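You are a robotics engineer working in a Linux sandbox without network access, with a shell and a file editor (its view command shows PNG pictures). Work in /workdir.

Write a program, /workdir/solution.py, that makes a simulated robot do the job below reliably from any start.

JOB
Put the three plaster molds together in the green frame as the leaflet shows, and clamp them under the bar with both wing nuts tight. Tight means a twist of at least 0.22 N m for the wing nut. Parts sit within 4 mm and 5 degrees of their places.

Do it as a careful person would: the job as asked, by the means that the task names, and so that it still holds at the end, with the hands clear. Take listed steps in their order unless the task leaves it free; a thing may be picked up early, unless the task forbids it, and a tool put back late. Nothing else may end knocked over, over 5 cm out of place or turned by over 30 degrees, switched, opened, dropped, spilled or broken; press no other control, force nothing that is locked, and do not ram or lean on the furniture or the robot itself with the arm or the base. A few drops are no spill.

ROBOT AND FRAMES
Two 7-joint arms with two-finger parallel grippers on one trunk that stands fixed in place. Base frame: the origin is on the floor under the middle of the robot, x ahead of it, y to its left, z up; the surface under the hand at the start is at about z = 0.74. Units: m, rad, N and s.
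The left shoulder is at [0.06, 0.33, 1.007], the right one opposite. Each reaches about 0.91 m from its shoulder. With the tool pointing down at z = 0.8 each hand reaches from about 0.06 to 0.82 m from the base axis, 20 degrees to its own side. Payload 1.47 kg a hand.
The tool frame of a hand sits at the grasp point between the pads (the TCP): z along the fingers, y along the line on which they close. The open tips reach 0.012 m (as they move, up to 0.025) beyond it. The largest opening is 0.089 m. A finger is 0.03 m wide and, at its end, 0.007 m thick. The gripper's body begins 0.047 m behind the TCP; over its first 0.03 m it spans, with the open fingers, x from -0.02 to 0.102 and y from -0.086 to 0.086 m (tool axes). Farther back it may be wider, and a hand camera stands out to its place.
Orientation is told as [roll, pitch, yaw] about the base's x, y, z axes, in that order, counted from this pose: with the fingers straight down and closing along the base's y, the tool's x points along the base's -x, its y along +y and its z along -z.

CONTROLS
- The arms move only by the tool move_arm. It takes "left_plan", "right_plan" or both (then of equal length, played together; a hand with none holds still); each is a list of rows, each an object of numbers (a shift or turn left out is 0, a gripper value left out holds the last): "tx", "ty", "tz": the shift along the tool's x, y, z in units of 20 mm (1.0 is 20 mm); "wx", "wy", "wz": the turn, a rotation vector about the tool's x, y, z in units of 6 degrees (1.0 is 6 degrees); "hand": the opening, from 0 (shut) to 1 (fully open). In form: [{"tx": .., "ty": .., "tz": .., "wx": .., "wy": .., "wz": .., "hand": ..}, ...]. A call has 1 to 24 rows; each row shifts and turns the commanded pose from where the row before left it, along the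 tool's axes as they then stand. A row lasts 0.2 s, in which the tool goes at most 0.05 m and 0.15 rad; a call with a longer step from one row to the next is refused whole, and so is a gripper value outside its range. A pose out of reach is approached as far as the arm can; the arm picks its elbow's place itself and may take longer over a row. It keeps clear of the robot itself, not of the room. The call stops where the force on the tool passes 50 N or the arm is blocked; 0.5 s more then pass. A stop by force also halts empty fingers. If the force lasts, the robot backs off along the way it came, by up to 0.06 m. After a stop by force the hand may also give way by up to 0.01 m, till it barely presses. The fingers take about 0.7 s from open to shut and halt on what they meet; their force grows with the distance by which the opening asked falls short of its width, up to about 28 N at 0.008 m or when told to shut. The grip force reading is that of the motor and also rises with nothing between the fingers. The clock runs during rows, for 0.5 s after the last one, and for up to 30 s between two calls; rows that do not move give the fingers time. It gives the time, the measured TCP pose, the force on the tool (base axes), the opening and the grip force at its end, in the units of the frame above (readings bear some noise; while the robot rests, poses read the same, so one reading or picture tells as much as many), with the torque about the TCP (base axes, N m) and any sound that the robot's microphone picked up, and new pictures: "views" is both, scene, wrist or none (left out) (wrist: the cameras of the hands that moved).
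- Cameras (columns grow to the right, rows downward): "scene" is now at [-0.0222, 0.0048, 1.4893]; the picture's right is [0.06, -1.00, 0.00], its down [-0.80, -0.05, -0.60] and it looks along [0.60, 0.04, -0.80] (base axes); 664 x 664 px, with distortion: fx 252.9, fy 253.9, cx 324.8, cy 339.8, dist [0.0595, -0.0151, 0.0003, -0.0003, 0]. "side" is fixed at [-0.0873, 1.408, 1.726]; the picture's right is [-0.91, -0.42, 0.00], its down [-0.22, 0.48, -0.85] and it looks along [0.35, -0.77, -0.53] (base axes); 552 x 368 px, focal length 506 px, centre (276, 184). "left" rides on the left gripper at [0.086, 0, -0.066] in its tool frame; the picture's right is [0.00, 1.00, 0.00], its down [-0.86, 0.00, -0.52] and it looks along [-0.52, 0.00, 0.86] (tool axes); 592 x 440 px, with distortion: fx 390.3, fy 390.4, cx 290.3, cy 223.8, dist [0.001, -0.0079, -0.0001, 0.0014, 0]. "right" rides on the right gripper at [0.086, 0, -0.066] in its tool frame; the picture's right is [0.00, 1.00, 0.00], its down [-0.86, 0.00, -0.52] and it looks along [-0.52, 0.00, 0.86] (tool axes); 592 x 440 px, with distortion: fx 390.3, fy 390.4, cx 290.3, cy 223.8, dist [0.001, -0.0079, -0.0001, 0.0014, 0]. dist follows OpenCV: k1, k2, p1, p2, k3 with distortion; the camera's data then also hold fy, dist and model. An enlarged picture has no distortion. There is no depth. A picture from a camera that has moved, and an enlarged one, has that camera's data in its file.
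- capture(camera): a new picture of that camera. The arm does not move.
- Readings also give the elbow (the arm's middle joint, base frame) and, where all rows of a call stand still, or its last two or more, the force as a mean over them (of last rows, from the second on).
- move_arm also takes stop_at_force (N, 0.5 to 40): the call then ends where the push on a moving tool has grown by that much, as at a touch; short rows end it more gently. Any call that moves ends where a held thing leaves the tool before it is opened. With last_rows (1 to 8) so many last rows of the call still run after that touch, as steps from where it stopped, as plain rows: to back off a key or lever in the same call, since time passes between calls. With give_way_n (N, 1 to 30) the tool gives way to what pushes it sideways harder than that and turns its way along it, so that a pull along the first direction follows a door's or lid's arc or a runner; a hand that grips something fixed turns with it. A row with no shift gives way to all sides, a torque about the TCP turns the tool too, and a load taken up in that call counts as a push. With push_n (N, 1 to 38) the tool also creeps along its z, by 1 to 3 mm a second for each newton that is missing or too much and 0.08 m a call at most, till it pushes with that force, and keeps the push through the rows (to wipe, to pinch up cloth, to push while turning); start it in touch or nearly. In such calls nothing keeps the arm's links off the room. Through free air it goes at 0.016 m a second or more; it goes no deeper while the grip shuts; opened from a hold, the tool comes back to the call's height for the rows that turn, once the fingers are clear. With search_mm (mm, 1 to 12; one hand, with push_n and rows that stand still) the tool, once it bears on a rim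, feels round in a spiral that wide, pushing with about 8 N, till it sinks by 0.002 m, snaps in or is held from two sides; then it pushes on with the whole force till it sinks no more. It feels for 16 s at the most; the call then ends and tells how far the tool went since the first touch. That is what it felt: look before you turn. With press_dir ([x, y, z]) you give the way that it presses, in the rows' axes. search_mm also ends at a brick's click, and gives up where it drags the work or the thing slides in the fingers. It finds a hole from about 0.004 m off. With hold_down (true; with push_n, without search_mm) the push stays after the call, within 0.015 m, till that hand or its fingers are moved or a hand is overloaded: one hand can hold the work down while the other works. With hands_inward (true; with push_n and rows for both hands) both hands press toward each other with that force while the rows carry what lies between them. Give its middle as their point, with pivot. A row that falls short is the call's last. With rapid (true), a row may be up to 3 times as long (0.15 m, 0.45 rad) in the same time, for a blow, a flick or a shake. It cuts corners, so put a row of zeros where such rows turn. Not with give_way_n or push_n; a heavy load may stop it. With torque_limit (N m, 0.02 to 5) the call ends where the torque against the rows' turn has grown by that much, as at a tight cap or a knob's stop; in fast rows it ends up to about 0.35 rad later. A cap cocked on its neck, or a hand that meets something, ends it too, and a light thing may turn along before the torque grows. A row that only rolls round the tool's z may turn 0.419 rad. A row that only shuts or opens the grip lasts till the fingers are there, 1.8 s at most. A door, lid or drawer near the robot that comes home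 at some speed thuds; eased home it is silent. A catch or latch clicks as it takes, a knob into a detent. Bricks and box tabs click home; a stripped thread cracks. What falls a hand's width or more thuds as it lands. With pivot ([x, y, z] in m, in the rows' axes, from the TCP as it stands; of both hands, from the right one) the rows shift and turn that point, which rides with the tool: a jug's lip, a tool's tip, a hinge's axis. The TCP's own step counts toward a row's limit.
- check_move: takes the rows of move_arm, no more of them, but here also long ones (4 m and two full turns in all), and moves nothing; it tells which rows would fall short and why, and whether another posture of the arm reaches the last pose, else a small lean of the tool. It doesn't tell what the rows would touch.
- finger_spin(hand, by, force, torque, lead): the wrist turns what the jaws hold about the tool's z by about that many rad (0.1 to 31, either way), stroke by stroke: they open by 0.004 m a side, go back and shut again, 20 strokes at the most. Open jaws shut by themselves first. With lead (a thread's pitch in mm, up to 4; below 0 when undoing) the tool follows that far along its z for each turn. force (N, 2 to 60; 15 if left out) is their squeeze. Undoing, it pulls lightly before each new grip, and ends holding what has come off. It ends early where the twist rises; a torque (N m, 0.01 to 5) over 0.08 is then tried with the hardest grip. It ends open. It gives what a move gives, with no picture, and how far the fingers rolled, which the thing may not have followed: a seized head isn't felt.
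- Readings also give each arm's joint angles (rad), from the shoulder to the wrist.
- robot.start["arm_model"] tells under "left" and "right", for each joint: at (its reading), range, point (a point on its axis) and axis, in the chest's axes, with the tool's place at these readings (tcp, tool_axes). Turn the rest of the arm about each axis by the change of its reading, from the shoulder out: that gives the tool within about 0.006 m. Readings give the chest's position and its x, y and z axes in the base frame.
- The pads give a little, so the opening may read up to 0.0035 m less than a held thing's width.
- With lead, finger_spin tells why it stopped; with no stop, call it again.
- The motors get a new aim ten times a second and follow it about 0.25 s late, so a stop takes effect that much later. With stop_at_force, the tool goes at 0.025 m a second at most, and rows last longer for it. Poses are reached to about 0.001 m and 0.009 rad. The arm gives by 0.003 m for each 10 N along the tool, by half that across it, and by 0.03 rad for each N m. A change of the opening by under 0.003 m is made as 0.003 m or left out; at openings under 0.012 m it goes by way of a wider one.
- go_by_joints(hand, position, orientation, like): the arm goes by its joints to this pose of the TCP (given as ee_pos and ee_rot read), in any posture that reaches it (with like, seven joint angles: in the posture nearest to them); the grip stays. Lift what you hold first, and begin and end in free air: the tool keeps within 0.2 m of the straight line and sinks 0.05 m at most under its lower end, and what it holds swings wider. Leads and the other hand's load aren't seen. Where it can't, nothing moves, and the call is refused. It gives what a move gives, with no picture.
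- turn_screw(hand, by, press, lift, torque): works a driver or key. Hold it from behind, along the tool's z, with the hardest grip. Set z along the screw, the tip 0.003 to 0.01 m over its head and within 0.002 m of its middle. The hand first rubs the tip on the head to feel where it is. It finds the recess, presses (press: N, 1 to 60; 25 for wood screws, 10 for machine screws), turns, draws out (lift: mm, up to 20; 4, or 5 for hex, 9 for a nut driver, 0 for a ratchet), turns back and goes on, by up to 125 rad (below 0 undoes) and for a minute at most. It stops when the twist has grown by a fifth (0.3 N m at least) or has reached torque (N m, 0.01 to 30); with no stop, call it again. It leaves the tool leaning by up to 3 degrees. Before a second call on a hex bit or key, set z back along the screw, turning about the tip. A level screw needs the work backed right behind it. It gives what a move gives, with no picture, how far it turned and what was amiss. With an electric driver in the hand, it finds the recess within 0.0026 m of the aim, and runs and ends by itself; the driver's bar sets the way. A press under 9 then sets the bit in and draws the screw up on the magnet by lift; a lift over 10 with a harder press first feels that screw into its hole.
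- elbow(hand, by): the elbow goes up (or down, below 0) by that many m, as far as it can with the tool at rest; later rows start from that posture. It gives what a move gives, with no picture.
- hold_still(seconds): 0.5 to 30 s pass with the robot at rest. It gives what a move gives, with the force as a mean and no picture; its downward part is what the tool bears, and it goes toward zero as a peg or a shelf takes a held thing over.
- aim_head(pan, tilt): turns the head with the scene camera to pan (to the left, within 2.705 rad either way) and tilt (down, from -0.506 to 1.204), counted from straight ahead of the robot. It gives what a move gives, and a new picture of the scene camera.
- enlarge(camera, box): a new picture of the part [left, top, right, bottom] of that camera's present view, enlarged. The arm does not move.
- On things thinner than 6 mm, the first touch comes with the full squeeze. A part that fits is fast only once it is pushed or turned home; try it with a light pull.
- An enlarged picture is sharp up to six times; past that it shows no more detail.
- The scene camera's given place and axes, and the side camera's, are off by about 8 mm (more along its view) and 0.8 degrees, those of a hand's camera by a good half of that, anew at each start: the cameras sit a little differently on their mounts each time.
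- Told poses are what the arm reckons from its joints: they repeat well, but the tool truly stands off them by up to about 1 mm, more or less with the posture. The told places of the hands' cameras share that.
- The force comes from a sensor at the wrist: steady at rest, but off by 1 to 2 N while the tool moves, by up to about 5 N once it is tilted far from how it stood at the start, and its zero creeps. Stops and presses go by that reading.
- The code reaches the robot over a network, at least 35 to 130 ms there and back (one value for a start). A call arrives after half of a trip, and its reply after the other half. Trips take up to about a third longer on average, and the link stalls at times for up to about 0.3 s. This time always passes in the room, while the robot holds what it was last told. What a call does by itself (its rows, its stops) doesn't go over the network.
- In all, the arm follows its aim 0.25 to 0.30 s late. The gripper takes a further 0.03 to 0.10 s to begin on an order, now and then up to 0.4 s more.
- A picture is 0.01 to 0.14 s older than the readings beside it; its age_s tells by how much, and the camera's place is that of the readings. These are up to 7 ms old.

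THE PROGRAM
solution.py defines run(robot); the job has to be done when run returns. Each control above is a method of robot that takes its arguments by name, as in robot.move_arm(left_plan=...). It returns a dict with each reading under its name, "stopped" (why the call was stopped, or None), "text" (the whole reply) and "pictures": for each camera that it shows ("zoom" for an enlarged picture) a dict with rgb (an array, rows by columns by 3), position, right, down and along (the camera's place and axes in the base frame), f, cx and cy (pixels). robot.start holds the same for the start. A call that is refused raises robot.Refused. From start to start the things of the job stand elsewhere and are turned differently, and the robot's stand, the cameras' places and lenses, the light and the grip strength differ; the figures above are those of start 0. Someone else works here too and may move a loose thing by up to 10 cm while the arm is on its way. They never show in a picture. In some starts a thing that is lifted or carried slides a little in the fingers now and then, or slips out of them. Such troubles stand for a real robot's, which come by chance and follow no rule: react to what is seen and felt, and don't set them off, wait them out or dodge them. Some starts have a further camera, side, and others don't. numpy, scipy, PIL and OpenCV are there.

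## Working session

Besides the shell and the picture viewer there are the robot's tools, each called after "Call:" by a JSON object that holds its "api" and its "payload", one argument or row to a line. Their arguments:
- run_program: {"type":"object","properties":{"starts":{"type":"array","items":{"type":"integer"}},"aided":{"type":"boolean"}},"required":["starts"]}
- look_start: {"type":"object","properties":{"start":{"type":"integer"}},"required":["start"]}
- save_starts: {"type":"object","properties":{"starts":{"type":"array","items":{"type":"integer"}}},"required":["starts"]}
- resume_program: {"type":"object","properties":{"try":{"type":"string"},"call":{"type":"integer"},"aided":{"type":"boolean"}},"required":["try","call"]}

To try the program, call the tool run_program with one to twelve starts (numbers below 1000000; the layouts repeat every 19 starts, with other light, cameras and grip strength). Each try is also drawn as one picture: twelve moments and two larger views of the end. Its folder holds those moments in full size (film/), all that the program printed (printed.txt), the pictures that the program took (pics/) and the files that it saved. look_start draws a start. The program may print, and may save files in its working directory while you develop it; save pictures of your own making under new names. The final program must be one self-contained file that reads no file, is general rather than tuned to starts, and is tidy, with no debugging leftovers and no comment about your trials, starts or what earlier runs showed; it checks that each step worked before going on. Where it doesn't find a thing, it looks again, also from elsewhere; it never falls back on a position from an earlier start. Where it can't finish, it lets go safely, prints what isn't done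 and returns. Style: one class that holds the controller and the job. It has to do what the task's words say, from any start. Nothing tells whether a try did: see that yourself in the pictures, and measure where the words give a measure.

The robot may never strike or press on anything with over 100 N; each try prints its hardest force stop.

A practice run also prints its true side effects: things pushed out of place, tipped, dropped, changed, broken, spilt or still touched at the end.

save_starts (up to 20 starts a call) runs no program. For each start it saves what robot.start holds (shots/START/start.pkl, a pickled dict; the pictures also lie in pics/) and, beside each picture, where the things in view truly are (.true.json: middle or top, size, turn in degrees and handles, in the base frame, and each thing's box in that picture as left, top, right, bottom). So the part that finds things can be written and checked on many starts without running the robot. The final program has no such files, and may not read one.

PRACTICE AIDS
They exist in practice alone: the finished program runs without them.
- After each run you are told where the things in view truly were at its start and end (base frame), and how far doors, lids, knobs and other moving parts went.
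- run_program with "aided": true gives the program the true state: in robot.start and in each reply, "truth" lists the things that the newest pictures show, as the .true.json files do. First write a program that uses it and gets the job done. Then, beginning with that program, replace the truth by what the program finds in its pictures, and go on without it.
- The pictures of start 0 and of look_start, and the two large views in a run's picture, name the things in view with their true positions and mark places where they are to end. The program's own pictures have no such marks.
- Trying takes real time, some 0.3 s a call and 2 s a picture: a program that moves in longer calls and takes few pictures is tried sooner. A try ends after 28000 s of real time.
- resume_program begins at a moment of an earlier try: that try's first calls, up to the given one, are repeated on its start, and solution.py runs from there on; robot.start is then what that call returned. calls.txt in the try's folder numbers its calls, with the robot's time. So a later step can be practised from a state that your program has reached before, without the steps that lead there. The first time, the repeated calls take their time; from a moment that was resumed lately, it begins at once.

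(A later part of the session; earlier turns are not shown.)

```bash
cd /workdir/dev; cat plan.py
```

```text
from geo import *
from parts import *
from vis import *
from kin import *
# ---------------------------------------------------------------- room to move

ORIGIN, CELLS = np.array([0.0, -0.8, TABLE]), (1100, 1600)
GAP = 3 * MM


def skin(low, high, step):
    """Points on the faces of the frustum between two rects."""
    counts = (np.ptp(np.r_[low, high], axis=0) / step).astype(int) + 2
    grid = np.stack(np.meshgrid(*[np.linspace(0, 1, n) for n in counts]), -1).reshape(-1, 3)
    grid = grid[(grid % 1 == 0).any(1)]
    first, last = (loop[0] + grid * (loop[2] - loop[0]) for loop in (low, high))
    return first + grid[:, 2:] * (last - first)


@lru_cache(maxsize=None)
def hand_skin(width, gap=GAP):
    """Points on a hand, in the tool's frame, whose fingers move between a width and a gap beyond it."""
    inner, outer, tip = width / 2 / MM, (width / 2 + gap) / MM, finger_tip(width) / MM
    pad = ((12.5, 7, 0), (15, 7, 3), (15, 7, 40))
    link = ((9, 7, 7), (9, 12.5, 10), (10, 12.5, 47), (10, 31, 64), (10, 41, 84), (10, 41, 100))
    patches = []
    for side in (-1, 1):
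        for profile, step in ((pad, 4.5), (link, 8)):
            cuts = [rect(-x, x, side * inner, side * (outer + y), tip - back) for x, y, back in profile]
            patches += [skin(a, b, step) for a, b in zip(cuts, cuts[1:])]
    for low, high, step in ((rect(-25, 25, -53, 53, -47), rect(-35, 35, -53, 53, -150), 11),
                            (rect(30, 110, -27, 27, -46), rect(30, 114, -27, 27, -102), 11),
                            (rect(-59, -30, -19, 19, -88), rect(-59, -30, -19, 19, -132), 11),
                            (plate(90, 90, -150), plate(100, 100, -300), 22)):
        patches.append(skin(low, high, step))
    return (np.vstack(patches) * MM).astype(np.float32)


def relief(scene):
    """The heights of the things' tops (mm over the table) on a grid of 1 mm."""
    top = np.zeros(CELLS, np.uint8)
    for item in scene:
        for solid in item.body.solids:
            corners = (moved(item.pose, solid) - ORIGIN) / MM
            low = corners.min(0)[:2].astype(int).clip(0, CELLS)
            high = (corners.max(0)[:2].astype(int) + 2).clip(0, CELLS)
            patch = top[low[0]:high[0], low[1]:high[1]]
            x, y = np.ogrid[low[0]:high[0], low[1]:high[1]]
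            roof = np.full(patch.shape, min(corners[:, 2].max(), 254))
            for a, b, c, d in np.unique(ConvexHull(corners).equations.round(4), axis=0):
                if c > -0.2:
                    roof = np.minimum(roof, (0.5 * np.hypot(a, b) - a * x - b * y - d) / max(c, 1e-3))
            outline = cv2.convexHull(np.rint(corners[:, 1::-1] - low[::-1]).astype(np.int32))
            if patch.size:
                inside = cv2.fillConvexPoly(np.zeros_like(patch), outline, 1)
                np.maximum(patch, inside * np.rint(roof.clip(0)).astype(np.uint8), out=patch)
    return top


def make_site(scene, misses=()):
    """The relief of a scene, bare and widened by several margins, and the tool poses that failed in it."""
    top = relief(scene)
    tight, easy = (cv2.dilate(top, cv2.getStructuringElement(cv2.MORPH_ELLIPSE, (n, n))) for n in (5, 13))
    wide, far = (cv2.dilate(top, np.ones((n, n), np.uint8)) for n in (37, 111))
    return Record(top=top, tight=tight, easy=easy, wide=wide, far=far, misses=misses)


def depth_in(top, points):
    """How far the deepest of each set of points (axes before points) lies under a relief."""
    x, y = (((points[..., k, :] - ORIGIN[k]) / MM + 0.5).astype(np.int32).clip(0, CELLS[k] - 1) for k in (0, 1))
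    return (top[x, y] * np.float32(MM) - points[..., 2, :]).max(-1) + TABLE


def carried(poses, points):
    poses = np.asarray(poses, np.float32)
    return poses[..., :3, :3] @ points.T.astype(np.float32) + poses[..., :3, 3:]


def backed_off(tools, distance):
    """Tool poses moved as nearly upwards as they can be along their pads."""
    across, out = tools[..., :3, 1], tools.copy()
    out[..., :3, 3] += distance * unit(UP - across * across[..., 2:])
    return out


def passage(top, margin, chain, joints, start, goal, points):
    """The poses that lead the hand's points from start to goal, a margin over a relief."""
    level = np.array(route(chain, joints, start, goal, min(0.03, 5 * margin)))
    z = level[:, 2, 3] + (depth_in(top, carried(level, points)) + margin).clip(0)
    z = np.maximum(z, np.minimum(np.maximum(np.r_[z[1:], 0], np.r_[0, z[:-1]]), z + 0.03))
    for _ in range(len(z) ** 2):
        z[1:-1] = np.maximum(z[1:-1], (z[:-2] + z[2:]) / 2)
    level[:, 2, 3] = z
    poses = glide(start, level[0]) + [level[0]]
    for a, b in zip(level, level[1:]):
        poses += glide(a, b, swing=0.145)
    return poses + [level[-1]] + glide(level[-1], goal)


# ---------------------------------------------------------------- grasps

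def grasp_pose(axis, side, angle, anchor, across, past, width):
    """The tool's pose in a thing's frame. It closes along an axis, comes at an angle about it, and has
    its tips so far (mm) across and past an anchor."""
    closing = side * np.eye(3)[axis]
    ahead = Rotation.from_rotvec(np.radians(angle) * np.eye(3)[axis]).apply(-np.eye(3)[1 if axis == 2 else 2])
    tips = pose(np.c_[np.cross(closing, ahead), closing, ahead], np.multiply(anchor, MM))
    return tips @ shift(across * MM, 0, past * MM - finger_tip(width))


def block_grasps(size, axes):
    """Grasps of a block (mm) along the axes, given with their costs; small or lopsided holds cost more."""
    grasps, half = [], np.array(size) / 2
    pad = np.stack(np.meshgrid(np.arange(-14, 15, 2), 0, np.arange(-39, 0, 2)), -1).reshape(-1, 3)
    for (axis, extra), side, angle, across, past in product(axes.items(), (1, -1), range(0, 360, 15),
                                                             (0, 10, -10, 20, -20), (4, 0, -5, -11, -18)):
        width = size[axis] * MM
        tool = grasp_pose(axis, side, angle, (0, 0, 0), across, past, width)
        touch = moved(tool, pad * MM + finger_tip(width) * UP) / MM
        touch = touch[(np.abs(touch) < half).all(1)]
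        if len(touch) > 45 and half @ np.abs(tool[:3, 2]) + past < 44:
            weak = 2.5 * max(0, 1 - len(touch) / 110) + (np.linalg.norm(touch.mean(0)) / 25) ** 2
            grasps.append(Record(tool=tool, width=width, cost=extra + weak, final=True, rough=False))
    return grasps


def nut_grasps():
    """A nut is screwed on by the faces of its wings, and turned over by their tips."""
    grasps = [Record(tool=grasp_pose(1, side, 0, (0, 0, 0), 0, -2.5, 0.0033), width=0.0033, cost=0.0, final=True,
                     rough=False) for side in (1, -1)]
    for side, angle, across, past in product((1, -1), range(0, 360, 5), (0, 5, -5, 9, -9), (3.5, 5, 8)):
        grasps.append(Record(tool=grasp_pose(0, side, angle, (0, 0, 2.4), across, past, 0.046), width=0.046,
                             cost=(across / 12) ** 2 + (8 - past) / 5, final=False, rough=False))
    return grasps


def bearing(item):
    """The pose that a thing's grasps go by: a nut that has rolled on to one wing is taken as if level."""
    roll = (np.degrees(np.arctan2(*item.pose[2, :2])) + 90) % 180 - 90
    rolled = item.kind == "nut" and abs(item.pose[2, 2]) < 0.5 and abs(roll) < 16
    return item.pose @ turn("z", -roll) if rolled else item.pose


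def pinches(nut):
    """Plumb grasps for a nut that lies askew, good only for moving it to level ground."""
    grasps = []
    for axis, yaw, lift in product((0, 2), (90, 270), np.arange(1.5, 14, 3) * MM):
        tool = shift(*nut.pose[:3, 3]) @ turn("z", heading(nut.pose, axis) + yaw) @ TOOL_DOWN
        corners = moved(inverse(tool) @ nut.pose, nut.body.corners)
        ends = corners[[corners[:, 1].argmin(), corners[:, 1].argmax()]]
        width, tips = round(np.ptp(ends[:, 1]), 3), corners[:, 2].max() - lift
        tool = tool @ shift(*ends.mean(0)[:2], tips - finger_tip(width))
        if lift < 2 * MM or tips > ends[:, 2].max() + 0.002:
            grasps.append(Record(tool=inverse(bearing(nut)) @ tool, width=width, cost=4 + axis + 200 * lift,
                                 final=False, rough=True))
    return grasps


GRASPS = {"foot": block_grasps((52, 84, 22), {0: 0, 1: 5, 2: 1}),
          "collar": block_grasps((52, 84, 24), {0: 0, 1: 5, 2: 1}),
          "half": block_grasps((52, 43, 66), {0: 0, 1: 1.5, 2: 3}),
          "bar": block_grasps((60, 44, 18), {1: 0, 2: 1}),
          "nut": nut_grasps()}


# ---------------------------------------------------------------- planning

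EASY = 7.0


def lean_of(tools):
    return np.degrees(np.arccos(-tools[..., 2, 2].clip(-1, 1)))


def lean_cost(tools):
    return np.where((lean_of(tools) < 68) & (np.abs(tools[..., 2, 1]) < 0.6), lean_of(tools) / 30, np.inf)


def crowding(site, tools, width):
    """The cost of the hand's coming near to things at the tool poses; infinite where it would touch."""
    points = carried(tools, hand_skin(width))
    depth = depth_in(site.tight, points)
    near = np.maximum(depth_in(site.easy, points), depth)
    askew = (depth < 0) & (np.abs(tools[:, 2, 1]) > 0.05)
    for distance in (0.02, 0.045):
        later = depth_in(site.tight, carried(backed_off(tools[askew], distance), hand_skin(width)))
        depth[askew] = np.maximum(depth[askew], later)
    return np.where(depth < -0.7 * MM, 1.5 * np.clip(near / (5 * MM) + 0.7, 0, 1), np.inf)


def straining(site, chain, tools):
    """The cost of an arm's reaching the tool poses and rising from them; infinite where it can't."""
    both = np.r_[tools, shift(z=0.07) @ tools @ shift(z=-0.02)]
    joints, room = postures(chain, both)
    _, points, jacobians = forward(chain, joints)
    forearm = points[:, 4, :, None] + jacobians[:, 3:, 4, None] * np.array([0.0, 0.08, 0.16])
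    own_side = np.minimum(*(np.sign(chain.points[0, 1]) * y for y in (both[:, 1, 3], points[:, 4, 1]))) > -0.22
    room = np.where(own_side & (depth_in(site.far, forearm) < -0.07), room, -1).reshape(2, -1).min(0)
    return np.where(room > 0, 2 * (1 - room / 0.4).clip(0), np.inf)


def effort(site, chains, tools, holds):
    """The costs of the holds (grasps by a hand) at their tool poses."""
    cost = lean_cost(tools)
    for missed in site.misses:
        gaps = np.linalg.norm(tools[:, :3] - missed[:3], axis=1)
        cost += 1.5 * (gaps < (0.3, 0.3, 0.3, 0.03)).all(1)
    for width in {hold.width for hold in holds}:
        some = np.isfinite(cost) & (np.array([hold.width for hold in holds]) == width)
        cost[some] += crowding(site, tools[some], width)
    for hand, chain in chains.items():
        some = np.isfinite(cost) & np.array([hold.hand == hand for hold in holds], bool)
        if some.any():
            cost[some] += straining(site, chain, tools[some])
    return cost


def holds_at(site, chains, place, holds):
    """The holds that work on a thing at a place, with the effort added to their costs, best first."""
    costs = effort(site, chains, place @ np.array([hold.tool for hold in holds]), holds) if holds else []
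    found = [Record(**dict(vars(hold), cost=hold.cost + cost, origin=hold))
             for hold, cost in zip(holds, costs) if cost < np.inf]
    return sorted(found, key=lambda hold: hold.cost)


def by_either_hand(grasps):
    return [Record(hand=hand, **vars(grasp)) for grasp in grasps for hand in SIDE]


def best_move(site, chains, holds, targets, extras, limit=np.inf):
    """The cheapest hold and target, with a cost under the limit; None if there is none."""
    if not holds:
        return None
    tools = (np.array(targets)[:, None] @ np.array([hold.tool for hold in holds])).reshape(-1, 4, 4)
    known = np.add.outer(extras, [hold.cost for hold in holds]).ravel()
    least, best = known + lean_cost(tools), None
    for some in np.array_split(np.argsort(least), len(least) // 120 + 1)[:50]:
        if least[some[0]] >= limit:
            break
        costs = known[some] + effort(site, chains, tools[some], [holds[k % len(holds)] for k in some])
        if costs.min() < limit:
            limit, (target, hold) = costs.min(), divmod(some[costs.argmin()], len(holds))
            best = Record(cost=limit, hold=holds[hold], target=targets[target], final=False)
    return best


def free_spots(site, item):
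    """Places on the bare board with room for a thing, and their costs: roomy and near ones cost less."""
    bare = cv2.distanceTransform((site.top == round((BOARD - TABLE) / MM)).astype(np.uint8), cv2.DIST_L2, 3)
    x, y = np.mgrid[0:CELLS[0]:5, 0:CELLS[1]:5].reshape(2, -1)
    room = bare[x, y] * MM - min(np.linalg.norm(item.body.high[:2]), 0.045)
    places, spots = np.c_[x, y][room > 0] * MM + ORIGIN[:2], []
    cost = 2 * (1 - room[room > 0] / 0.04).clip(0) + np.linalg.norm(places - item.pose[:2, 3], axis=1)
    while len(spots) < 30 and cost.size and cost.min() < np.inf:
        spots.append((places[cost.argmin()], cost.min()))
        cost[np.linalg.norm(places - spots[-1][0], axis=1) < 0.06] = np.inf
    return spots


def few_of(holds, count, degrees):
    """The best holds that differ in hand, or by so much in direction."""
    kept = []
    for hold in sorted(holds, key=lambda hold: hold.cost):
        if all(hold.hand != other.hand or apart(hold.tool, other.tool)[1] > degrees for other in kept):
            kept.append(hold)
        if len(kept) == count:
            break
    return kept


BARE = make_site([])


def on_bare_table(item, rest, holds):
    return holds_at(BARE, {}, set_on(item.body, rest, 0.5, 0.0, TABLE), holds)


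def lay_down(site, chains, spots, item, holds, rest, slants, onward, limit):
    """The best move to a spot where a thing, let go at one of the slants, comes to a rest from which
    one of the onward holds (None: no matter) can take it. Its by() plans it anew for another hold."""
    places = np.array([set_on(item.body, turn("z", yaw) @ rest, *spot, BOARD)
                       for spot, _ in spots for yaw in range(0, 360, 20)]).reshape(-1, 4, 4)
    costs = np.repeat([cost for _, cost in spots], 18)
    costs[depth_in(site.easy, carried(places, item.body.points)) > MM] = np.inf
    if onward is not None:
        some = costs < limit
        costs[some] += np.min([hold.cost + effort(site, chains, places[some] @ hold.tool, [hold] * some.sum())
                               for hold in onward], axis=0)
    best, some = None, costs < limit
    for slant in slants if some.any() else ():
        usable = [hold.origin for hold in few_of(on_bare_table(item, rest @ turn("x", slant), holds), 20, 3)]
        targets = [set_on(item.body, pose(place[:3, :3]) @ turn("x", slant), *place[:2, 3], BOARD)
                   for place in places[some]]
        move = best_move(site, chains, usable, targets, costs[some] + (slant / 22) ** 2, limit)
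        if move:
            best, limit = move, move.cost
            best.rest = set_on(item.body, pose(move.target[:3, :3]) @ turn("x", -slant), *move.target[:2, 3], BOARD)
            best.by = lambda hold: lay_down(site, chains, spots, item, [hold], rest, slants, onward, np.inf)
    return best


def ways_to_lie(kind):
    """The rests that a kind is laid down on, from upright to upside down, each with its slants."""
    if kind == "nut":
        return [[(np.eye(4), (0, 18, -18, 24, -24, 29, -29, 34, -34))], [(turn("x", a), (0,)) for a in (97.5, -97.5)]]
    rests = ([(0, 0)], [(90, 0), (-90, 0), (0, 90), (0, -90)], [(180, 0)])
    return [[(turn("xy", rest), (0,)) for rest in tier] for tier in rests]


def move_to_goal(site, chains, item, holds, goals):
    """The best move by one of the holds straight to one of the goals that nothing lies on."""
    ways = np.array([2 * apart(item.pose, goal)[0] for goal in goals])
    ways[depth_in(site.top, carried(goals, 0.7 * item.body.corners)) > 0.005] = np.inf
    best = best_move(site, chains, [hold for hold in holds if hold.final], goals, ways)
    if best:
        best.final = True
    return best


def move_on(site, chains, spots, item, holds, goals):
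    """The best move by one of the holds: to a goal, or else to a spot from where the thing can get there."""
    best = move_to_goal(site, chains, item, holds, goals)
    if not holds or (best and best.cost < EASY):
        return best
    final = by_either_hand(grasp for grasp in GRASPS[item.kind] if grasp.final)
    onward = [hold for goal in goals for hold in holds_at(site, chains, goal, final)]
    for tier in ways_to_lie(item.kind):
        for rest, slants in tier:
            usable = few_of(on_bare_table(item, rest, onward), 6, 12)
            if usable:
                best = lay_down(site, chains, spots, item, holds, rest, slants, usable,
                                best.cost - 1 if best else np.inf) or best
        if best:
            break
        onward = [Record(**dict(vars(hold), cost=hold.cost + (slant / 22) ** 2))
                  for rest, slants in tier for slant in slants
                  for hold in on_bare_table(item, rest @ turn("x", slant), by_either_hand(GRASPS[item.kind]))]
    return best


def move_aside(site, chains, spots, item, holds):
    """The best move that takes a thing to one of the spots, lying much as it does."""
    upwards = item.pose[2, :3]
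    rests = [rest for tier in ways_to_lie(item.kind) for rest, _ in tier if rest[2, :3] @ upwards > 0.8]
    for rest in rests + [pose(item.pose[:3, :3])] * (item.kind == "nut"):
        best = lay_down(site, chains, spots, item, holds, rest, (0,), None, np.inf)
        if best:
            return best
    return None
```

```bash
cd /workdir/dev; cat vis.py
```

```text
from geo import *
from parts import *
# ---------------------------------------------------------------- pictures

GAMMA = 2.2
SWELL = {"foot": 1.0, "half": 1.8, "collar": 0.5, "bar": 1.3, "nut": 0.7}  # mm that a held part seems too high
MAP = np.stack(np.meshgrid(np.arange(0.12, 0.95, 0.003), np.arange(-0.75, 0.75, 0.003), 0.0), -1)[:, :, 0]


def finger_tip(width):
    """How far the finger tips reach beyond the TCP at an opening."""
    return np.sqrt(0.055 ** 2 - (width / 2 - 0.00894) ** 2) - 0.03004


def fingers_shape(width):
    """The fingers in the tool's frame, a little larger than life."""
    inner, tip = width / 2 / MM - 1, finger_tip(width) / MM + 1.5
    solids = [block(-16.5, 16.5, s * inner, s * (inner + 10), tip - 43, tip) for s in (-1, 1)]
    solids += [np.r_[rect(-11, 11, s * inner, s * (inner + 15), tip - 10),
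                     rect(-11, 11, s * inner, s * (inner + 22), tip - 60)] for s in (-1, 1)]
    return shape(solids, [])


def tints_of(image):
    """Maps (0 to 255) of the things' colours, judged against the wood of board and table."""
    light = np.log(image + 4)
    red, yellow, lit = light[..., 0] - light[..., 1], light[..., 1] - light[..., 2], light[..., 1]
    wood = (red > 0.05) & (red < 0.4) & (yellow > 0.12) & (lit > 3.7)
    usual = [np.median(m[wood]) for m in (red, yellow, lit)] if wood.mean() > 0.05 else (0.22, 0.26, 4.6)
    red, yellow, lit = red - usual[0], yellow - usual[1], lit - usual[2]
    cool = np.clip((-0.06 - yellow) / 0.08, 0, 1) * (lit > -0.6)
    pink = np.clip((red - 0.45 * yellow - 0.04) / 0.06, 0, 1)
    white = np.clip((-0.02 - yellow) / 0.04, 0, 1) * np.clip((lit - 0.1) / 0.2, 0, 1)
    maps = {"green": (red < -0.27) & (yellow > -0.35), "pink": cool * pink,
            "pale": np.maximum(cool, white) * (1 - pink) * (red > -0.3),
            "yellow": (yellow > 0.1) & (lit > 0.1) & (red < 0.25), "orange": (red > 0.3) & (yellow > 0.1)}
    return {name: (255 * m).astype(np.uint8) for name, m in maps.items()}


def make_view(picture, hand=None, tool=None, width=0.0):
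    """A picture without distortion, with its camera's told pose."""
    rgb, f = picture["rgb"], picture["f"]
    lens = np.array([[f, 0, picture["cx"]], [0, f, picture["cy"]], [0, 0, 1]])
    if picture.get("dist") is not None:
        true = lens * [[1, 1, 1], [1, picture["fy"] / f, 1], [1, 1, 1]]
        rgb = cv2.undistort(np.ascontiguousarray(rgb), true, np.array(picture["dist"]), None, lens)
    axes = Rotation.from_matrix(np.c_[picture["right"], picture["down"], picture["along"]])
    told = pose(axes.as_matrix(), picture["position"])
    fingers = [Record(body=fingers_shape(width), pose=tool)] if hand else []
    image = cv2.GaussianBlur(rgb.astype(np.float32) ** GAMMA, (0, 0), 0.8) ** (1 / GAMMA)
    return Record(image=image, tints=tints_of(image), f=f, centre=lens[:2, 2] - 0.5, hand=hand,
                  size=np.array(rgb.shape[1::-1]), told=told, pose=told, fingers=fingers)


def reduced(view, by):
    """The view with so many times fewer pixels each way."""
    image = cv2.resize(view.image, None, fx=1 / by, fy=1 / by, interpolation=cv2.INTER_AREA)
    return Record(**dict(vars(view), image=image, f=view.f / by, centre=(view.centre + 0.5) / by - 0.5,
                         size=view.size // by))


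def project(view, points):
    """Pixels of points (base frame), and whether they are within the picture."""
    local = (points - view.pose[:3, 3]) @ view.pose[:3, :3]
    pixels = view.f * local[..., :2] / np.maximum(local[..., 2:], 0.01) + view.centre
    within = (pixels > 4) & (pixels < view.size - 5)
    return pixels, (local[..., 2] > 0.01) & within[..., 0] & within[..., 1]


def in_sight(view, points, blockers):
    """Which points are in the picture and hidden neither by the fingers nor by the blockers."""
    seen, eye = project(view, points)[1], view.pose[:3, 3]
    blockers = view.fingers + [item for item in blockers if item.kind != "board"]
    middles = np.array([item.pose[:3, 3] - eye for item in blockers]).reshape(-1, 3)
    misses = (middles ** 2).sum(1)[:, None] - (middles @ unit(points - eye).T) ** 2
    for item, miss in zip(blockers, misses):
        near = seen & (miss < item.body.radius ** 2)
        if near.any():
            back = inverse(item.pose)
            seen[near] = ~hidden(item.body, moved(back, points[near]), moved(back, eye))
    return seen


def edges_in(view, item, scene):
    """A thing's visible edge points: in the base frame, as pixels, and their normals in the picture."""
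    points, tangents = seen_edges(item.body, moved(inverse(item.pose), view.pose[:3, 3]))
    points, tangents = moved(item.pose, points), tangents @ item.pose[:3, :3].T
    keep = in_sight(view, points, but(scene, item))
    keep &= np.abs((tangents * unit(points - view.pose[:3, 3])).sum(1)) < 0.93
    points, tangents = points[keep], tangents[keep]
    pixels = project(view, points)[0]
    run = unit(project(view, points + 0.1 * MM * tangents)[0] - pixels)
    return points, pixels, np.c_[-run[:, 1], run[:, 0]]


def sample(image, pixels):
    pixels = pixels.astype(np.float32)
    return cv2.remap(image, pixels[..., 0], pixels[..., 1], cv2.INTER_LINEAR, borderMode=cv2.BORDER_REPLICATE)


def edge_offsets(view, pixels, normals, reach):
    """For each point, how far along its normal the picture's likeliest edge lies, and its trust (0 to 1).
    With a long reach, the points first vote on a shift that they share."""
    steps = np.arange(-reach - 2, reach + 3)
    line = pixels[:, None] + steps[:, None] * normals[:, None]
    run = normals[:, None, ::-1] * (1, -1)
    profile = sum(sample(view.image, line + k * run) for k in (-1.5, 0, 1.5)) / 3
    contrast = np.linalg.norm(profile[:, 3:-1] - profile[:, 1:-3], axis=2) / 2
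    light = profile ** GAMMA
    slope = np.linalg.norm(light[:, 2:] - light[:, :-2], axis=2)
    before, here, after = slope[:, :-2], slope[:, 1:-1], slope[:, 2:]
    offset = steps[2:-2] + 0.5 * (before - after) / np.minimum(before - 2 * here + after, -1e-6)
    trust = np.where((here > before) & (here >= after) & (contrast > 2.0), np.minimum(contrast / 8, 1), 0.0)
    each, shared = np.arange(len(pixels)), 0.0
    if reach > 7:
        shifts = np.array([(u, v) for u in steps for v in steps if np.hypot(u, v) < reach])
        votes = cv2.GaussianBlur(trust * np.sqrt(contrast), (7, 1), 1.3)
        tally = votes[each, np.rint(shifts @ normals.T).astype(int) + reach].sum(1)
        shared = normals @ shifts[tally.argmax(), :, None]
    trust = trust / (1 + (3.5 * (offset - shared) / min(reach, 7)) ** 2)
    best = each, trust.argmax(1)
    return np.where(trust[best] > 0, offset[best], 0.0), trust[best]


# ---------------------------------------------------------------- fitting

def stiffness(sigmas, axes=np.eye(3)):
    """The weight of a guess whose errors along and about the axes are given in mm and degrees."""
    both = np.kron(np.eye(2), axes)
    return both @ np.diag((np.array(sigmas) * np.repeat([MM, np.pi / 180], 3)) ** -2) @ both.T


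FLAT = stiffness([20, 20, 1, 0.1, 0.1, 5])
SLIDING = stiffness([30, 30, 0.01, 0.001, 0.001, 5])
RESTING = stiffness([4, 4, 2, 3, 3, 4])
LEVEL = stiffness([4, 4, 2, 0.001, 0.001, 5])


def adjust(views, loose, scene, reaches, sway=0.0, mounts=None):
    """Moves the loose things, given as (thing, stiffness), until their edges lie on those of the
    pictures. Each camera may sway by about so many mm; given mounts are calibrated too."""
    guesses, sways = [item.pose for item, _ in loose], [np.eye(4)] * len(views)
    hands, bases = list(mounts or ()), [view.pose for view in views]
    size = 6 * (len(loose) + len(views) + len(hands))
    for reach in reaches:
        normal, pull = np.zeros((size, size)), np.zeros(size)
        for v, view in enumerate(views):
            cameras = [len(loose) + v] + ([len(loose) + len(views) + hands.index(view.hand)] if hands else [])
            for k, (item, _) in enumerate(loose):
                edges = [edges_in(view, part, scene) for part in [item] + item.riders]
                points, pixels, normals = (np.vstack(column) for column in zip(*edges))
                if len(points) < 12:
                    continue
                offset, trust = edge_offsets(view, pixels, normals, reach)
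                weight = 0.3 * trust ** 2
                local = moved(inverse(view.pose), points)
                push = view.f / local[:, 2:] * np.c_[normals, -(normals * local[:, :2]).sum(1) / local[:, 2]]
                camera, push = -np.c_[push, np.cross(local, push)], push @ view.pose[:3, :3].T
                jacobian = np.c_[push, np.cross(points - item.pose[:3, 3], push), np.tile(camera, len(cameras))]
                at = np.add.outer(6 * np.array([k] + cameras), np.arange(6)).ravel()
                normal[np.ix_(at, at)] += jacobian.T @ (jacobian * weight[:, None])
                pull[at] += jacobian.T @ (weight * offset)
        priors = [(offset_of(item.pose, guess), stiff) for (item, stiff), guess in zip(loose, guesses)]
        priors += [(to_twist(s), stiffness(np.repeat([sway, sway / 8], 3) + 1e-4)) for s in sways]
        priors += [(to_twist(mounts[hand]), stiffness(np.repeat([7, 0.6], 3))) for hand in hands]
        for k, (offset, stiff) in enumerate(priors):
            normal[6 * k:6 * k + 6, 6 * k:6 * k + 6] += stiff
            pull[6 * k:6 * k + 6] -= stiff @ offset
        steps = iter(np.linalg.solve(normal, pull).reshape(-1, 6))
        for item, _ in loose:
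            set_pose(item, nudged(item.pose, next(steps)))
        sways = [s @ from_twist(next(steps)) for s in sways]
        for hand in hands:
            mounts[hand] = mounts[hand] @ from_twist(next(steps))
        for view, base, s in zip(views, bases, sways):
            view.pose = (view.told @ mounts[view.hand] if hands else base) @ s


def rate(views, item, scene):
    """How well the pictures bear a thing out: the shares of its edges and of its colour that
    they show, and the length of edge (m) that is in sight."""
    hits, colours, tint = [np.zeros(0)], [np.zeros(0)], KINDS[item.kind].tint
    for view in views:
        points, pixels, normals = edges_in(view, item, scene)
        if len(points) >= 12:
            slack = max(0.8, 0.6 * MM * view.f / np.linalg.norm(item.pose[:3, 3] - view.pose[:3, 3]))
            offset, trust = edge_offsets(view, pixels, normals, min(7, int(3 * slack) + 2))
            hits.append(np.minimum(3 * trust, 1) * np.exp(-0.5 * (offset / slack) ** 2))
            inward = pixels + 3 * unit(pixels.mean(0) - pixels)
            colours.append(sample(view.tints[tint], inward[None])[0] / 255 if tint else np.ones(1))
    hits, colours = np.concatenate(hits), np.concatenate(colours)
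    return Record(edges=hits.sum() / (len(hits) + 1), colour=colours.sum() / (len(colours) + 1),
                  length=len(hits) * item.body.step)


def merit(item):
    return (item.rating.edges - 0.3) * item.rating.length


def refined(views, kind, place, scene, stiff=stiffness([10, 10, 6, 8, 8, 8]), reaches=(9, 7, 6, 4, 3, 3)):
    """A thing fitted to the pictures from a rough pose, with its rating."""
    item = thing(kind, place)
    adjust(views, [(item, stiff)], scene, reaches)
    item.rating = rate(views, item, scene)
    return item


def slid(views, place, rise):
    """A pose raised along the line of sight, so that it looks much the same."""
    sight = sum(unit(place[:3, 3] - view.pose[:3, 3]) * (project(view, place[:3, 3])[1] + 0.01) for view in views)
    return shift(*rise * sight / sight[2]) @ place


def floor_gap(body, place):
    gaps = FLOORS - lowest(body, place)
    return gaps[np.abs(gaps).argmin()]


def likeliest_rest(views, nut, scene):
    """A nut is too small to show its tilt well: it is tried on each of the rests that it is near."""
    best, least = nut.pose, rate(views, nut, scene).edges - 0.04
    for rest, spin in product(KINDS["nut"].rests, KINDS["nut"].spins):
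        way = nut.pose @ inverse(rest @ spin)
        yaw = np.degrees(np.arctan2(way[1, 0] - way[0, 1], way[0, 0] + way[1, 1]))
        place = shift(*nut.pose[:3, 3]) @ turn("z", yaw) @ rest @ spin
        if apart(place, nut.pose)[1] < 40:
            place = slid(views, place, floor_gap(nut.body, place))
            fit = refined(views, "nut", place, scene, LEVEL, (12, 9, 7, 5, 4, 3))
            if fit.rating.edges > least:
                best, least = fit.pose, fit.rating.edges
    return best


def settle(views, item, scene):
    """Levels a thing that seems nearly level, and sets it on the floor that it is near: heights are
    known better than they are seen."""
    upwards, others = item.pose[2, :3], but(scene, item)
    if item.kind == "nut":
        item.pose = likeliest_rest(views, item, others)
    elif np.abs(item.body.corners @ (upwards - np.rint(upwards))).max() < 1.7 * MM:
        item.pose = item.pose @ pose(Rotation.align_vectors([upwards], [np.rint(upwards)])[0].as_matrix())
        adjust(views, [(item, LEVEL)], others, (7, 5, 4, 3))
    if -0.0045 < floor_gap(item.body, item.pose) < 0.003:
        item.pose = slid(views, item.pose, floor_gap(item.body, item.pose))


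# ---------------------------------------------------------------- searching

def outline_mask(view, items):
    mask = np.zeros(view.size[::-1], np.uint8)
    for item in items:
        for solid in item.body.solids:
            hull = cv2.convexHull(project(view, moved(item.pose, solid))[0].clip(-2000, 3000).astype(np.int32))
            cv2.fillConvexPoly(mask, hull, 1)
            cv2.polylines(mask, [hull], True, 1, 30 if item.body.radius > 0.3 else 6)
    return mask


def colour_map(views, tint, height, scene):
    """Over MAP at that height: the share of the views that show a colour clear of the scene's things."""
    total = 0.0
    for view in views:
        clear = 1 - outline_mask(view, view.fingers + [item for item in scene if item.kind != "board"])
        layers = cv2.merge([clear * view.tints[tint], 255 * clear])
        pixels, inside = project(view, MAP + height * UP)
        total = total + sample(layers, pixels) * inside[..., None] / 255
    return total[..., 0] / (total[..., 1] + 0.3)


def edge_fields(view, middle, scale, half):
    """Around a pixel, rescaled: for each of 8 directions, how near (0 to 100) an edge runs that way."""
    warp = np.c_[scale * np.eye(2), half - scale * middle]
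    image = cv2.GaussianBlur(view.image, (0, 0), 0.6 / scale) if scale < 0.6 else view.image
    patch = cv2.warpAffine(image, warp, (2 * half, 2 * half), borderMode=cv2.BORDER_REPLICATE)
    dx, dy = cv2.Sobel(patch, cv2.CV_32F, 1, 0), cv2.Sobel(patch, cv2.CV_32F, 0, 1)
    gain = 4 * max(1.0, scale)
    edges = cv2.Canny((gain * dx).astype(np.int16), (gain * dy).astype(np.int16), 60, 120, L2gradient=True)
    way = np.arctan2(2 * (dx * dy).sum(2), (dx * dx - dy * dy).sum(2)) * 4 / np.pi
    gaps = [cv2.distanceTransform(((edges == 0) | (np.abs((way - k + 4) % 8 - 4) > 0.9)).astype(np.uint8),
                                  cv2.DIST_L2, 3) for k in range(8)]
    return (100 / (1 + np.minimum(gaps, 99) ** 2 / 5)).astype(np.uint8)


def search(views, kind, spot, rotations, span, floors, scene):
    """For each rotation the best place of a thing near a spot, by its edges: (score, pose), best first."""
    body = KINDS[kind].body
    grain = 0.3 * MM + body.radius / 65
    steps = np.arange(-span, span + grain, 1.5 * grain)
    shifts = np.stack(np.meshgrid(steps, steps, np.array(floors) - floors[0]), -1).reshape(-1, 3)
    trials = [thing(kind, set_on(body, rotation, *spot[:2], floors[0])) for rotation in rotations]
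    scores, centre = np.zeros((len(trials), len(shifts))), trials[0].pose[:3, 3]
    for view in views:
        middle = project(view, centre)[0]
        scale = moved(inverse(view.pose), centre)[2] / view.f / grain
        slides = np.rint(scale * (project(view, centre + shifts)[0] - middle)).astype(int)
        wide, half = np.abs(slides).max(), int(1.4 * body.radius / grain)
        windows = sliding_window_view(edge_fields(view, middle, scale, half + wide), (2 * wide + 1,) * 2, (1, 2))
        for k, trial in enumerate(trials):
            _, pixels, normals = edges_in(view, trial, scene)
            at = np.rint(scale * (pixels - middle) + half).astype(int).clip(0, 2 * half - 1)
            way = np.rint(np.arctan2(normals[:, 1], normals[:, 0]) * 8 / np.pi).astype(int) % 8
            total = windows[way[::2], at[::2, 1], at[::2, 0]].sum(0, dtype=np.uint16)
            scores[k] += total[slides[:, 1] + wide, slides[:, 0] + wide] / 50 - 0.4 * len(at)
    found = [(row.max() * body.step, shift(*shifts[row.argmax()]) @ t.pose) for row, t in zip(scores, trials)]
    return sorted(found, key=lambda option: -option[0])


def attitudes(kind, stage):
    """The rotations to try: first upright, then on the other faces, then leaning on something."""
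    known = KINDS[kind]
    leans = [turn("z", -a) @ turn("x", 16) @ turn("z", a) for a in range(0, 360 // len(known.spins), 45)]
    rests = (known.rests[:known.usual], known.rests[known.usual:],
             [lean @ rest for lean in leans for rest in known.rests[:known.usual]],
             [turn("xy", (a, b)) for a in range(0, 360, 30) for b in (-60, -30, 0, 30, 60)])[stage]
    step = np.degrees(4 * MM / known.body.radius + 0.04) * (1 + (stage > 2))
    return [turn("z", yaw) @ rest for rest in rests
            for yaw in np.arange(0, 360 / len(known.spins) if abs(rest[2, 2]) > 0.999 else 360, step)]


def alike(kind, a, b, distance, degrees):
    """Whether two poses of a thing look the same, within so much."""
    return any((np.array(apart(a @ spin, b)) < (distance, degrees)).all() for spin in KINDS[kind].spins)


def is_convincing(item, least):
    return item.rating.edges > least and item.rating.colour > 0.35 and item.rating.length > 6 * item.body.radius


def right_way_round(views, item, scene):
    """A half turned end for end has nearly the same edges: the best of its four ways."""
    flips = [turn(axis, 180) for axis in "xyz"] if item.kind == "half" else []
    return max([item] + [refined(views, "half", item.pose @ flip, scene) for flip in flips], key=merit)


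def recognise(views, kinds, spot, floor, scene, span=0.03, stages=3):
    """The thing on a floor near a spot that the pictures bear out best, or None if they don't show the spot."""
    views = [view for view in views if in_sight(view, spot[None], scene)[0]]
    views = sorted(views, key=lambda view: np.linalg.norm(project(view, spot)[0] - view.centre + (0, 40)))[:5]
    floors = floor + np.array([-0.012, -0.006, 0.0])
    found = []
    for stage in range(stages if views else 0):
        for kind in kinds:
            starts = []
            for _, place in search(views[:3], kind, spot, attitudes(kind, stage), span, floors, scene):
                if len(starts) < 3 and not any(alike(kind, place, other, 1.0, 25) for other in starts):
                    starts.append(place)
            found += [refined(views, kind, place, scene) for place in starts]
        if max(found, key=merit).rating.edges > 0.68:
            break
    return right_way_round(views, max(found, key=merit), scene) if found else None


def strongest(votes, blur, tried):
    """The place and strength of the strongest patch in a colour map, away from the spots tried."""
    votes = cv2.GaussianBlur(votes, (0, 0), blur / 0.003)
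    for spot in tried:
        votes[np.linalg.norm(MAP[..., :2] - spot[:2], axis=2) < 0.035] = 0.0
    at = np.unravel_index(votes.argmax(), votes.shape)
    return MAP[at], votes[at]


def lacking(scene, kinds):
    return [kind for kind in kinds if sum(item.kind == kind for item in scene) < KINDS[kind].count]


def find_parts(views, scene, allowed):
    """Adds to the scene the lacking small parts that the pictures show on the allowed part of MAP:
    first the plain ones, then doubtful ones, then those on other things."""
    groups = ((("collar",), 0.013, 0.013, 0.35), (("foot", "half"), 0.023, 0.013, 0.35), (("nut",), 0.008, 0.008, 0.15))
    over_frame = (np.abs(moved(inverse(scene[0].pose), MAP)[..., :2]) < (0.18, 0.07)).all(2)
    passes = [(0.62, False, BOARD, allowed), (0.48, False, BOARD, allowed), (0.55, True, BOARD, allowed)]
    passes += [(0.58, True, floor, allowed & over_frame) for floor in FLOORS[3:]]
    for (least, on_others, floor, area), (kinds, height, blur, faint) in product(passes, groups):
        tried, tint = [], KINDS[kinds[0]].tint
        while lacking(scene, kinds) and len(tried) < (4 if floor == BOARD else 2):
            known = [item for item in scene if not on_others or KINDS[item.kind].tint == tint]
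            spot, strength = strongest(colour_map(views, tint, floor + height, known) * area, blur, tried)
            if strength < faint:
                break
            item = recognise(views, lacking(scene, kinds), spot + (floor + height) * UP, floor, scene)
            if item and is_convincing(item, least) and is_vacant(item, scene):
                settle(views, item, scene)
                scene.append(item)
            else:
                tried.append(spot)


def is_vacant(item, scene):
    """Whether no known thing lies where a new one is thought to be."""
    core = moved(item.pose, 0.6 * item.body.corners)
    return not any(apart(item.pose, other.pose)[0] < 0.015
                   or (clearance(other.body, moved(inverse(other.pose), core)) < 0).mean() > 0.2
                   for other in scene if other.kind != "board")


def find_large(views, kind, spot, yaws, span, scene, floor=BOARD):
    """A large thing that stands upright near a spot, turned by one of the yaws."""
    views = [view for view in views if in_sight(view, spot[None], [])[0]]
    views.sort(key=lambda view: np.linalg.norm(project(view, spot)[0] - view.centre))
    rotations = [turn("z", yaw) for yaw in yaws]
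    for part in (1, 0.4, 0.2):
        place = search(views[:4], kind, spot, rotations, part * span, [floor], scene)[0][1]
        spot = place[:3, 3]
    return thing(kind, place)


def patch_of(views, tint, scene):
    """The cells of MAP in the strongest large patch of a colour; None if there is none."""
    votes = colour_map(views, tint, 0.765, scene)
    spot, strength = strongest(votes, 0.03, [])
    patches = cv2.connectedComponents((cv2.GaussianBlur(votes, (0, 0), 3) > 0.35).astype(np.uint8))[1]
    near = (np.linalg.norm(MAP - spot, axis=2) < 0.03) & (patches > 0)
    return MAP[patches == np.bincount(patches[near]).argmax()] if strength > 0.2 and near.any() else None


def find_by_colour(views, kind, scene):
    """The frame or the bar, from the patch of its colour; None if there is none."""
    cells = patch_of(views, KINDS[kind].tint, scene)
    if cells is None:
        return None
    axis = np.linalg.svd(cells - cells.mean(0), full_matrices=False)[2][0]
    yaw = np.degrees(np.arctan2(axis[1], axis[0])) % 180 - 180
    return find_large(views, kind, cells.mean(0) + 0.765 * UP, yaw + np.arange(-8, 9, 2), 0.06, scene)


def find_setting(views, overview, mounts):
    """Calibrates the hands' cameras, and gives frame, board, leaflet and bar; nothing without the frame."""
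    frame = find_by_colour(views, "frame", [])
    if frame is None:
        return []
    yaws = heading(frame.pose) + np.arange(-30, 31, 2)
    leaflet = find_large([overview], "leaflet", moved(frame.pose, np.array([0, 0.19, 0])), yaws, 0.12, [], TABLE)
    bar = find_by_colour(views, "bar", [frame, leaflet])
    scene = [frame, leaflet] + [bar] * (bar is not None)
    adjust(views, [(item, FLAT) for item in but(scene, leaflet)], scene, (20, 16, 12, 10, 7, 5, 4), 0.5, mounts)
    boards = [find_large(some, "board", frame.pose[:3, 3], yaws[10:-10], 0.15, scene, TABLE)
              for some in ([overview], views)]
    for item in boards + [leaflet]:
        adjust(views, [(item, SLIDING)], scene, (24, 24, 16, 16, 10, 7, 5))
    return [frame, max(boards, key=lambda board: rate(views, board, scene).edges)] + scene[1:]


def find_rag(views):
    """The orange rag as an obstacle, in a list that is empty if there is none."""
    cells = patch_of(views, "orange", [])
    if cells is None:
        return []
    middle = cells.mean(0)
    solid = np.r_[cells - middle, 0.7 * (cells - middle) + 0.08 * UP] / MM
    return [Record(body=shape([solid[ConvexHull(solid).vertices]], []), pose=shift(*middle + TABLE * UP))]


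def on_table(board):
    """The part of MAP that isn't beyond the table's front edge, which the board lies close to."""
    return moved(inverse(board.pose), MAP)[..., 1] > -0.2


def follow_thing(view, item, scene, stiff, nudges=()):
    """The best fit of a thing to a close view, from its pose and, if need be, from the nudged ones."""
    fits, others = [], but(scene, item)
    for guess in [item.pose] + [nudge @ item.pose for nudge in nudges]:
        rough = thing(item.kind, guess)
        adjust([reduced(view, 3)], [(rough, stiff)], others, (12, 9, 6, 4))
        fits += [refined([view], item.kind, place, others, stiff, (10, 8, 6, 5, 4, 3)) for place in (guess, rough.pose)]
        if max(fits, key=merit).rating.edges > 0.65:
            break
    return max(fits, key=merit)


def follow_held(view, item, scene, tool, width, play):
    """The fit of a thing in the fingers, where it may slide and swing, and wobble by some degrees."""
    tips = tool @ shift(z=finger_tip(width) - 0.008)
    slips = [tips @ slip @ inverse(tips) for slip in (shift(z=0.008), turn("y", 14), turn("y", -14))]
    fit = follow_thing(view, item, scene, stiffness([5, 1, 5, play, 8, play], tool[:3, :3]), slips)
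    rise, swell = fit.pose[2, 3] - item.pose[2, 3], SWELL[item.kind] * MM
    fit.dz = rise  #DBG
    fit.pose = slid([view], fit.pose, -rise if -1.5 * MM < rise - swell < 2 * MM else -swell)
    return fit


def follow_resting(view, item, scene):
    """The fit of a thing at rest; a nut may have tipped over."""
    fit, others = follow_thing(view, item, scene, RESTING), but(scene, item)
    if item.kind == "nut":
        fit = refined([view], "nut", likeliest_rest([view], fit, others), others, LEVEL, (3,))
        floor = lowest(item.body, item.pose) + floor_gap(item.body, item.pose)
        if fit.rating.edges < 0.6:
            other = recognise([view], ["nut"], item.pose[:3, 3], max(floor, BOARD), others, 0.02)
            fit = other if other and is_convincing(other, fit.rating.edges) and is_vacant(other, others) else fit
    z = fit.pose[2, 3]  #DBG
    settle([view], fit, others)
    fit.dz = z - fit.pose[2, 3]  #DBG
    return fit


def follow_neighbour(view, item, scene):
    """Fits a resting thing anew if the view shows it well; gives whether it may still be there."""
    if rate([view], item, scene).length < 6 * item.body.radius:
        return True
    fit = refined([view], item.kind, item.pose, but(scene, item), stiffness([2, 2, 2, 1.5, 1.5, 3]))
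    if fit.rating.edges > 0.55:
        item.pose = fit.pose
        settle([view], item, scene)
    if fit.rating.edges < 0.45: LOG("  neighbour", show(fit))  #DBG
    return fit.rating.edges > 0.33


def frame_share(views, frame, scene):
    """The share of the edges of the frame and its riders that the views bear out; 1 if they hardly show them."""
    ratings = [rate(views, item, scene) for item in [frame] + frame.riders]
    length = sum(rating.length for rating in ratings)
    return sum(rating.edges * rating.length for rating in ratings) / length if length > 0.5 else 1.0


def follow_frame(views, frame, scene):
    """Fits the frame and its riders anew, far only if that is clearly better; gives their share."""
    if frame_share(views, frame, scene) < 1:
        adjust(views, [(frame, stiffness([1, 1, 0.01, 0.001, 0.001, 0.25]))], scene, (5, 4, 3))
    near, share = frame.pose, frame_share(views, frame, scene)
    if share < 0.65:
        adjust(views, [(frame, stiffness([3, 3, 0.01, 0.001, 0.001, 0.5]))], scene, (12, 9, 7, 5, 4, 3))
        if frame_share(views, frame, scene) < max(share + 0.08, 0.52):
            set_pose(frame, near)
    LOG("  frame", round(share, 2), round(frame_share(views, frame, scene), 2), show(frame))  #DBG
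    return frame_share(views, frame, scene)
```

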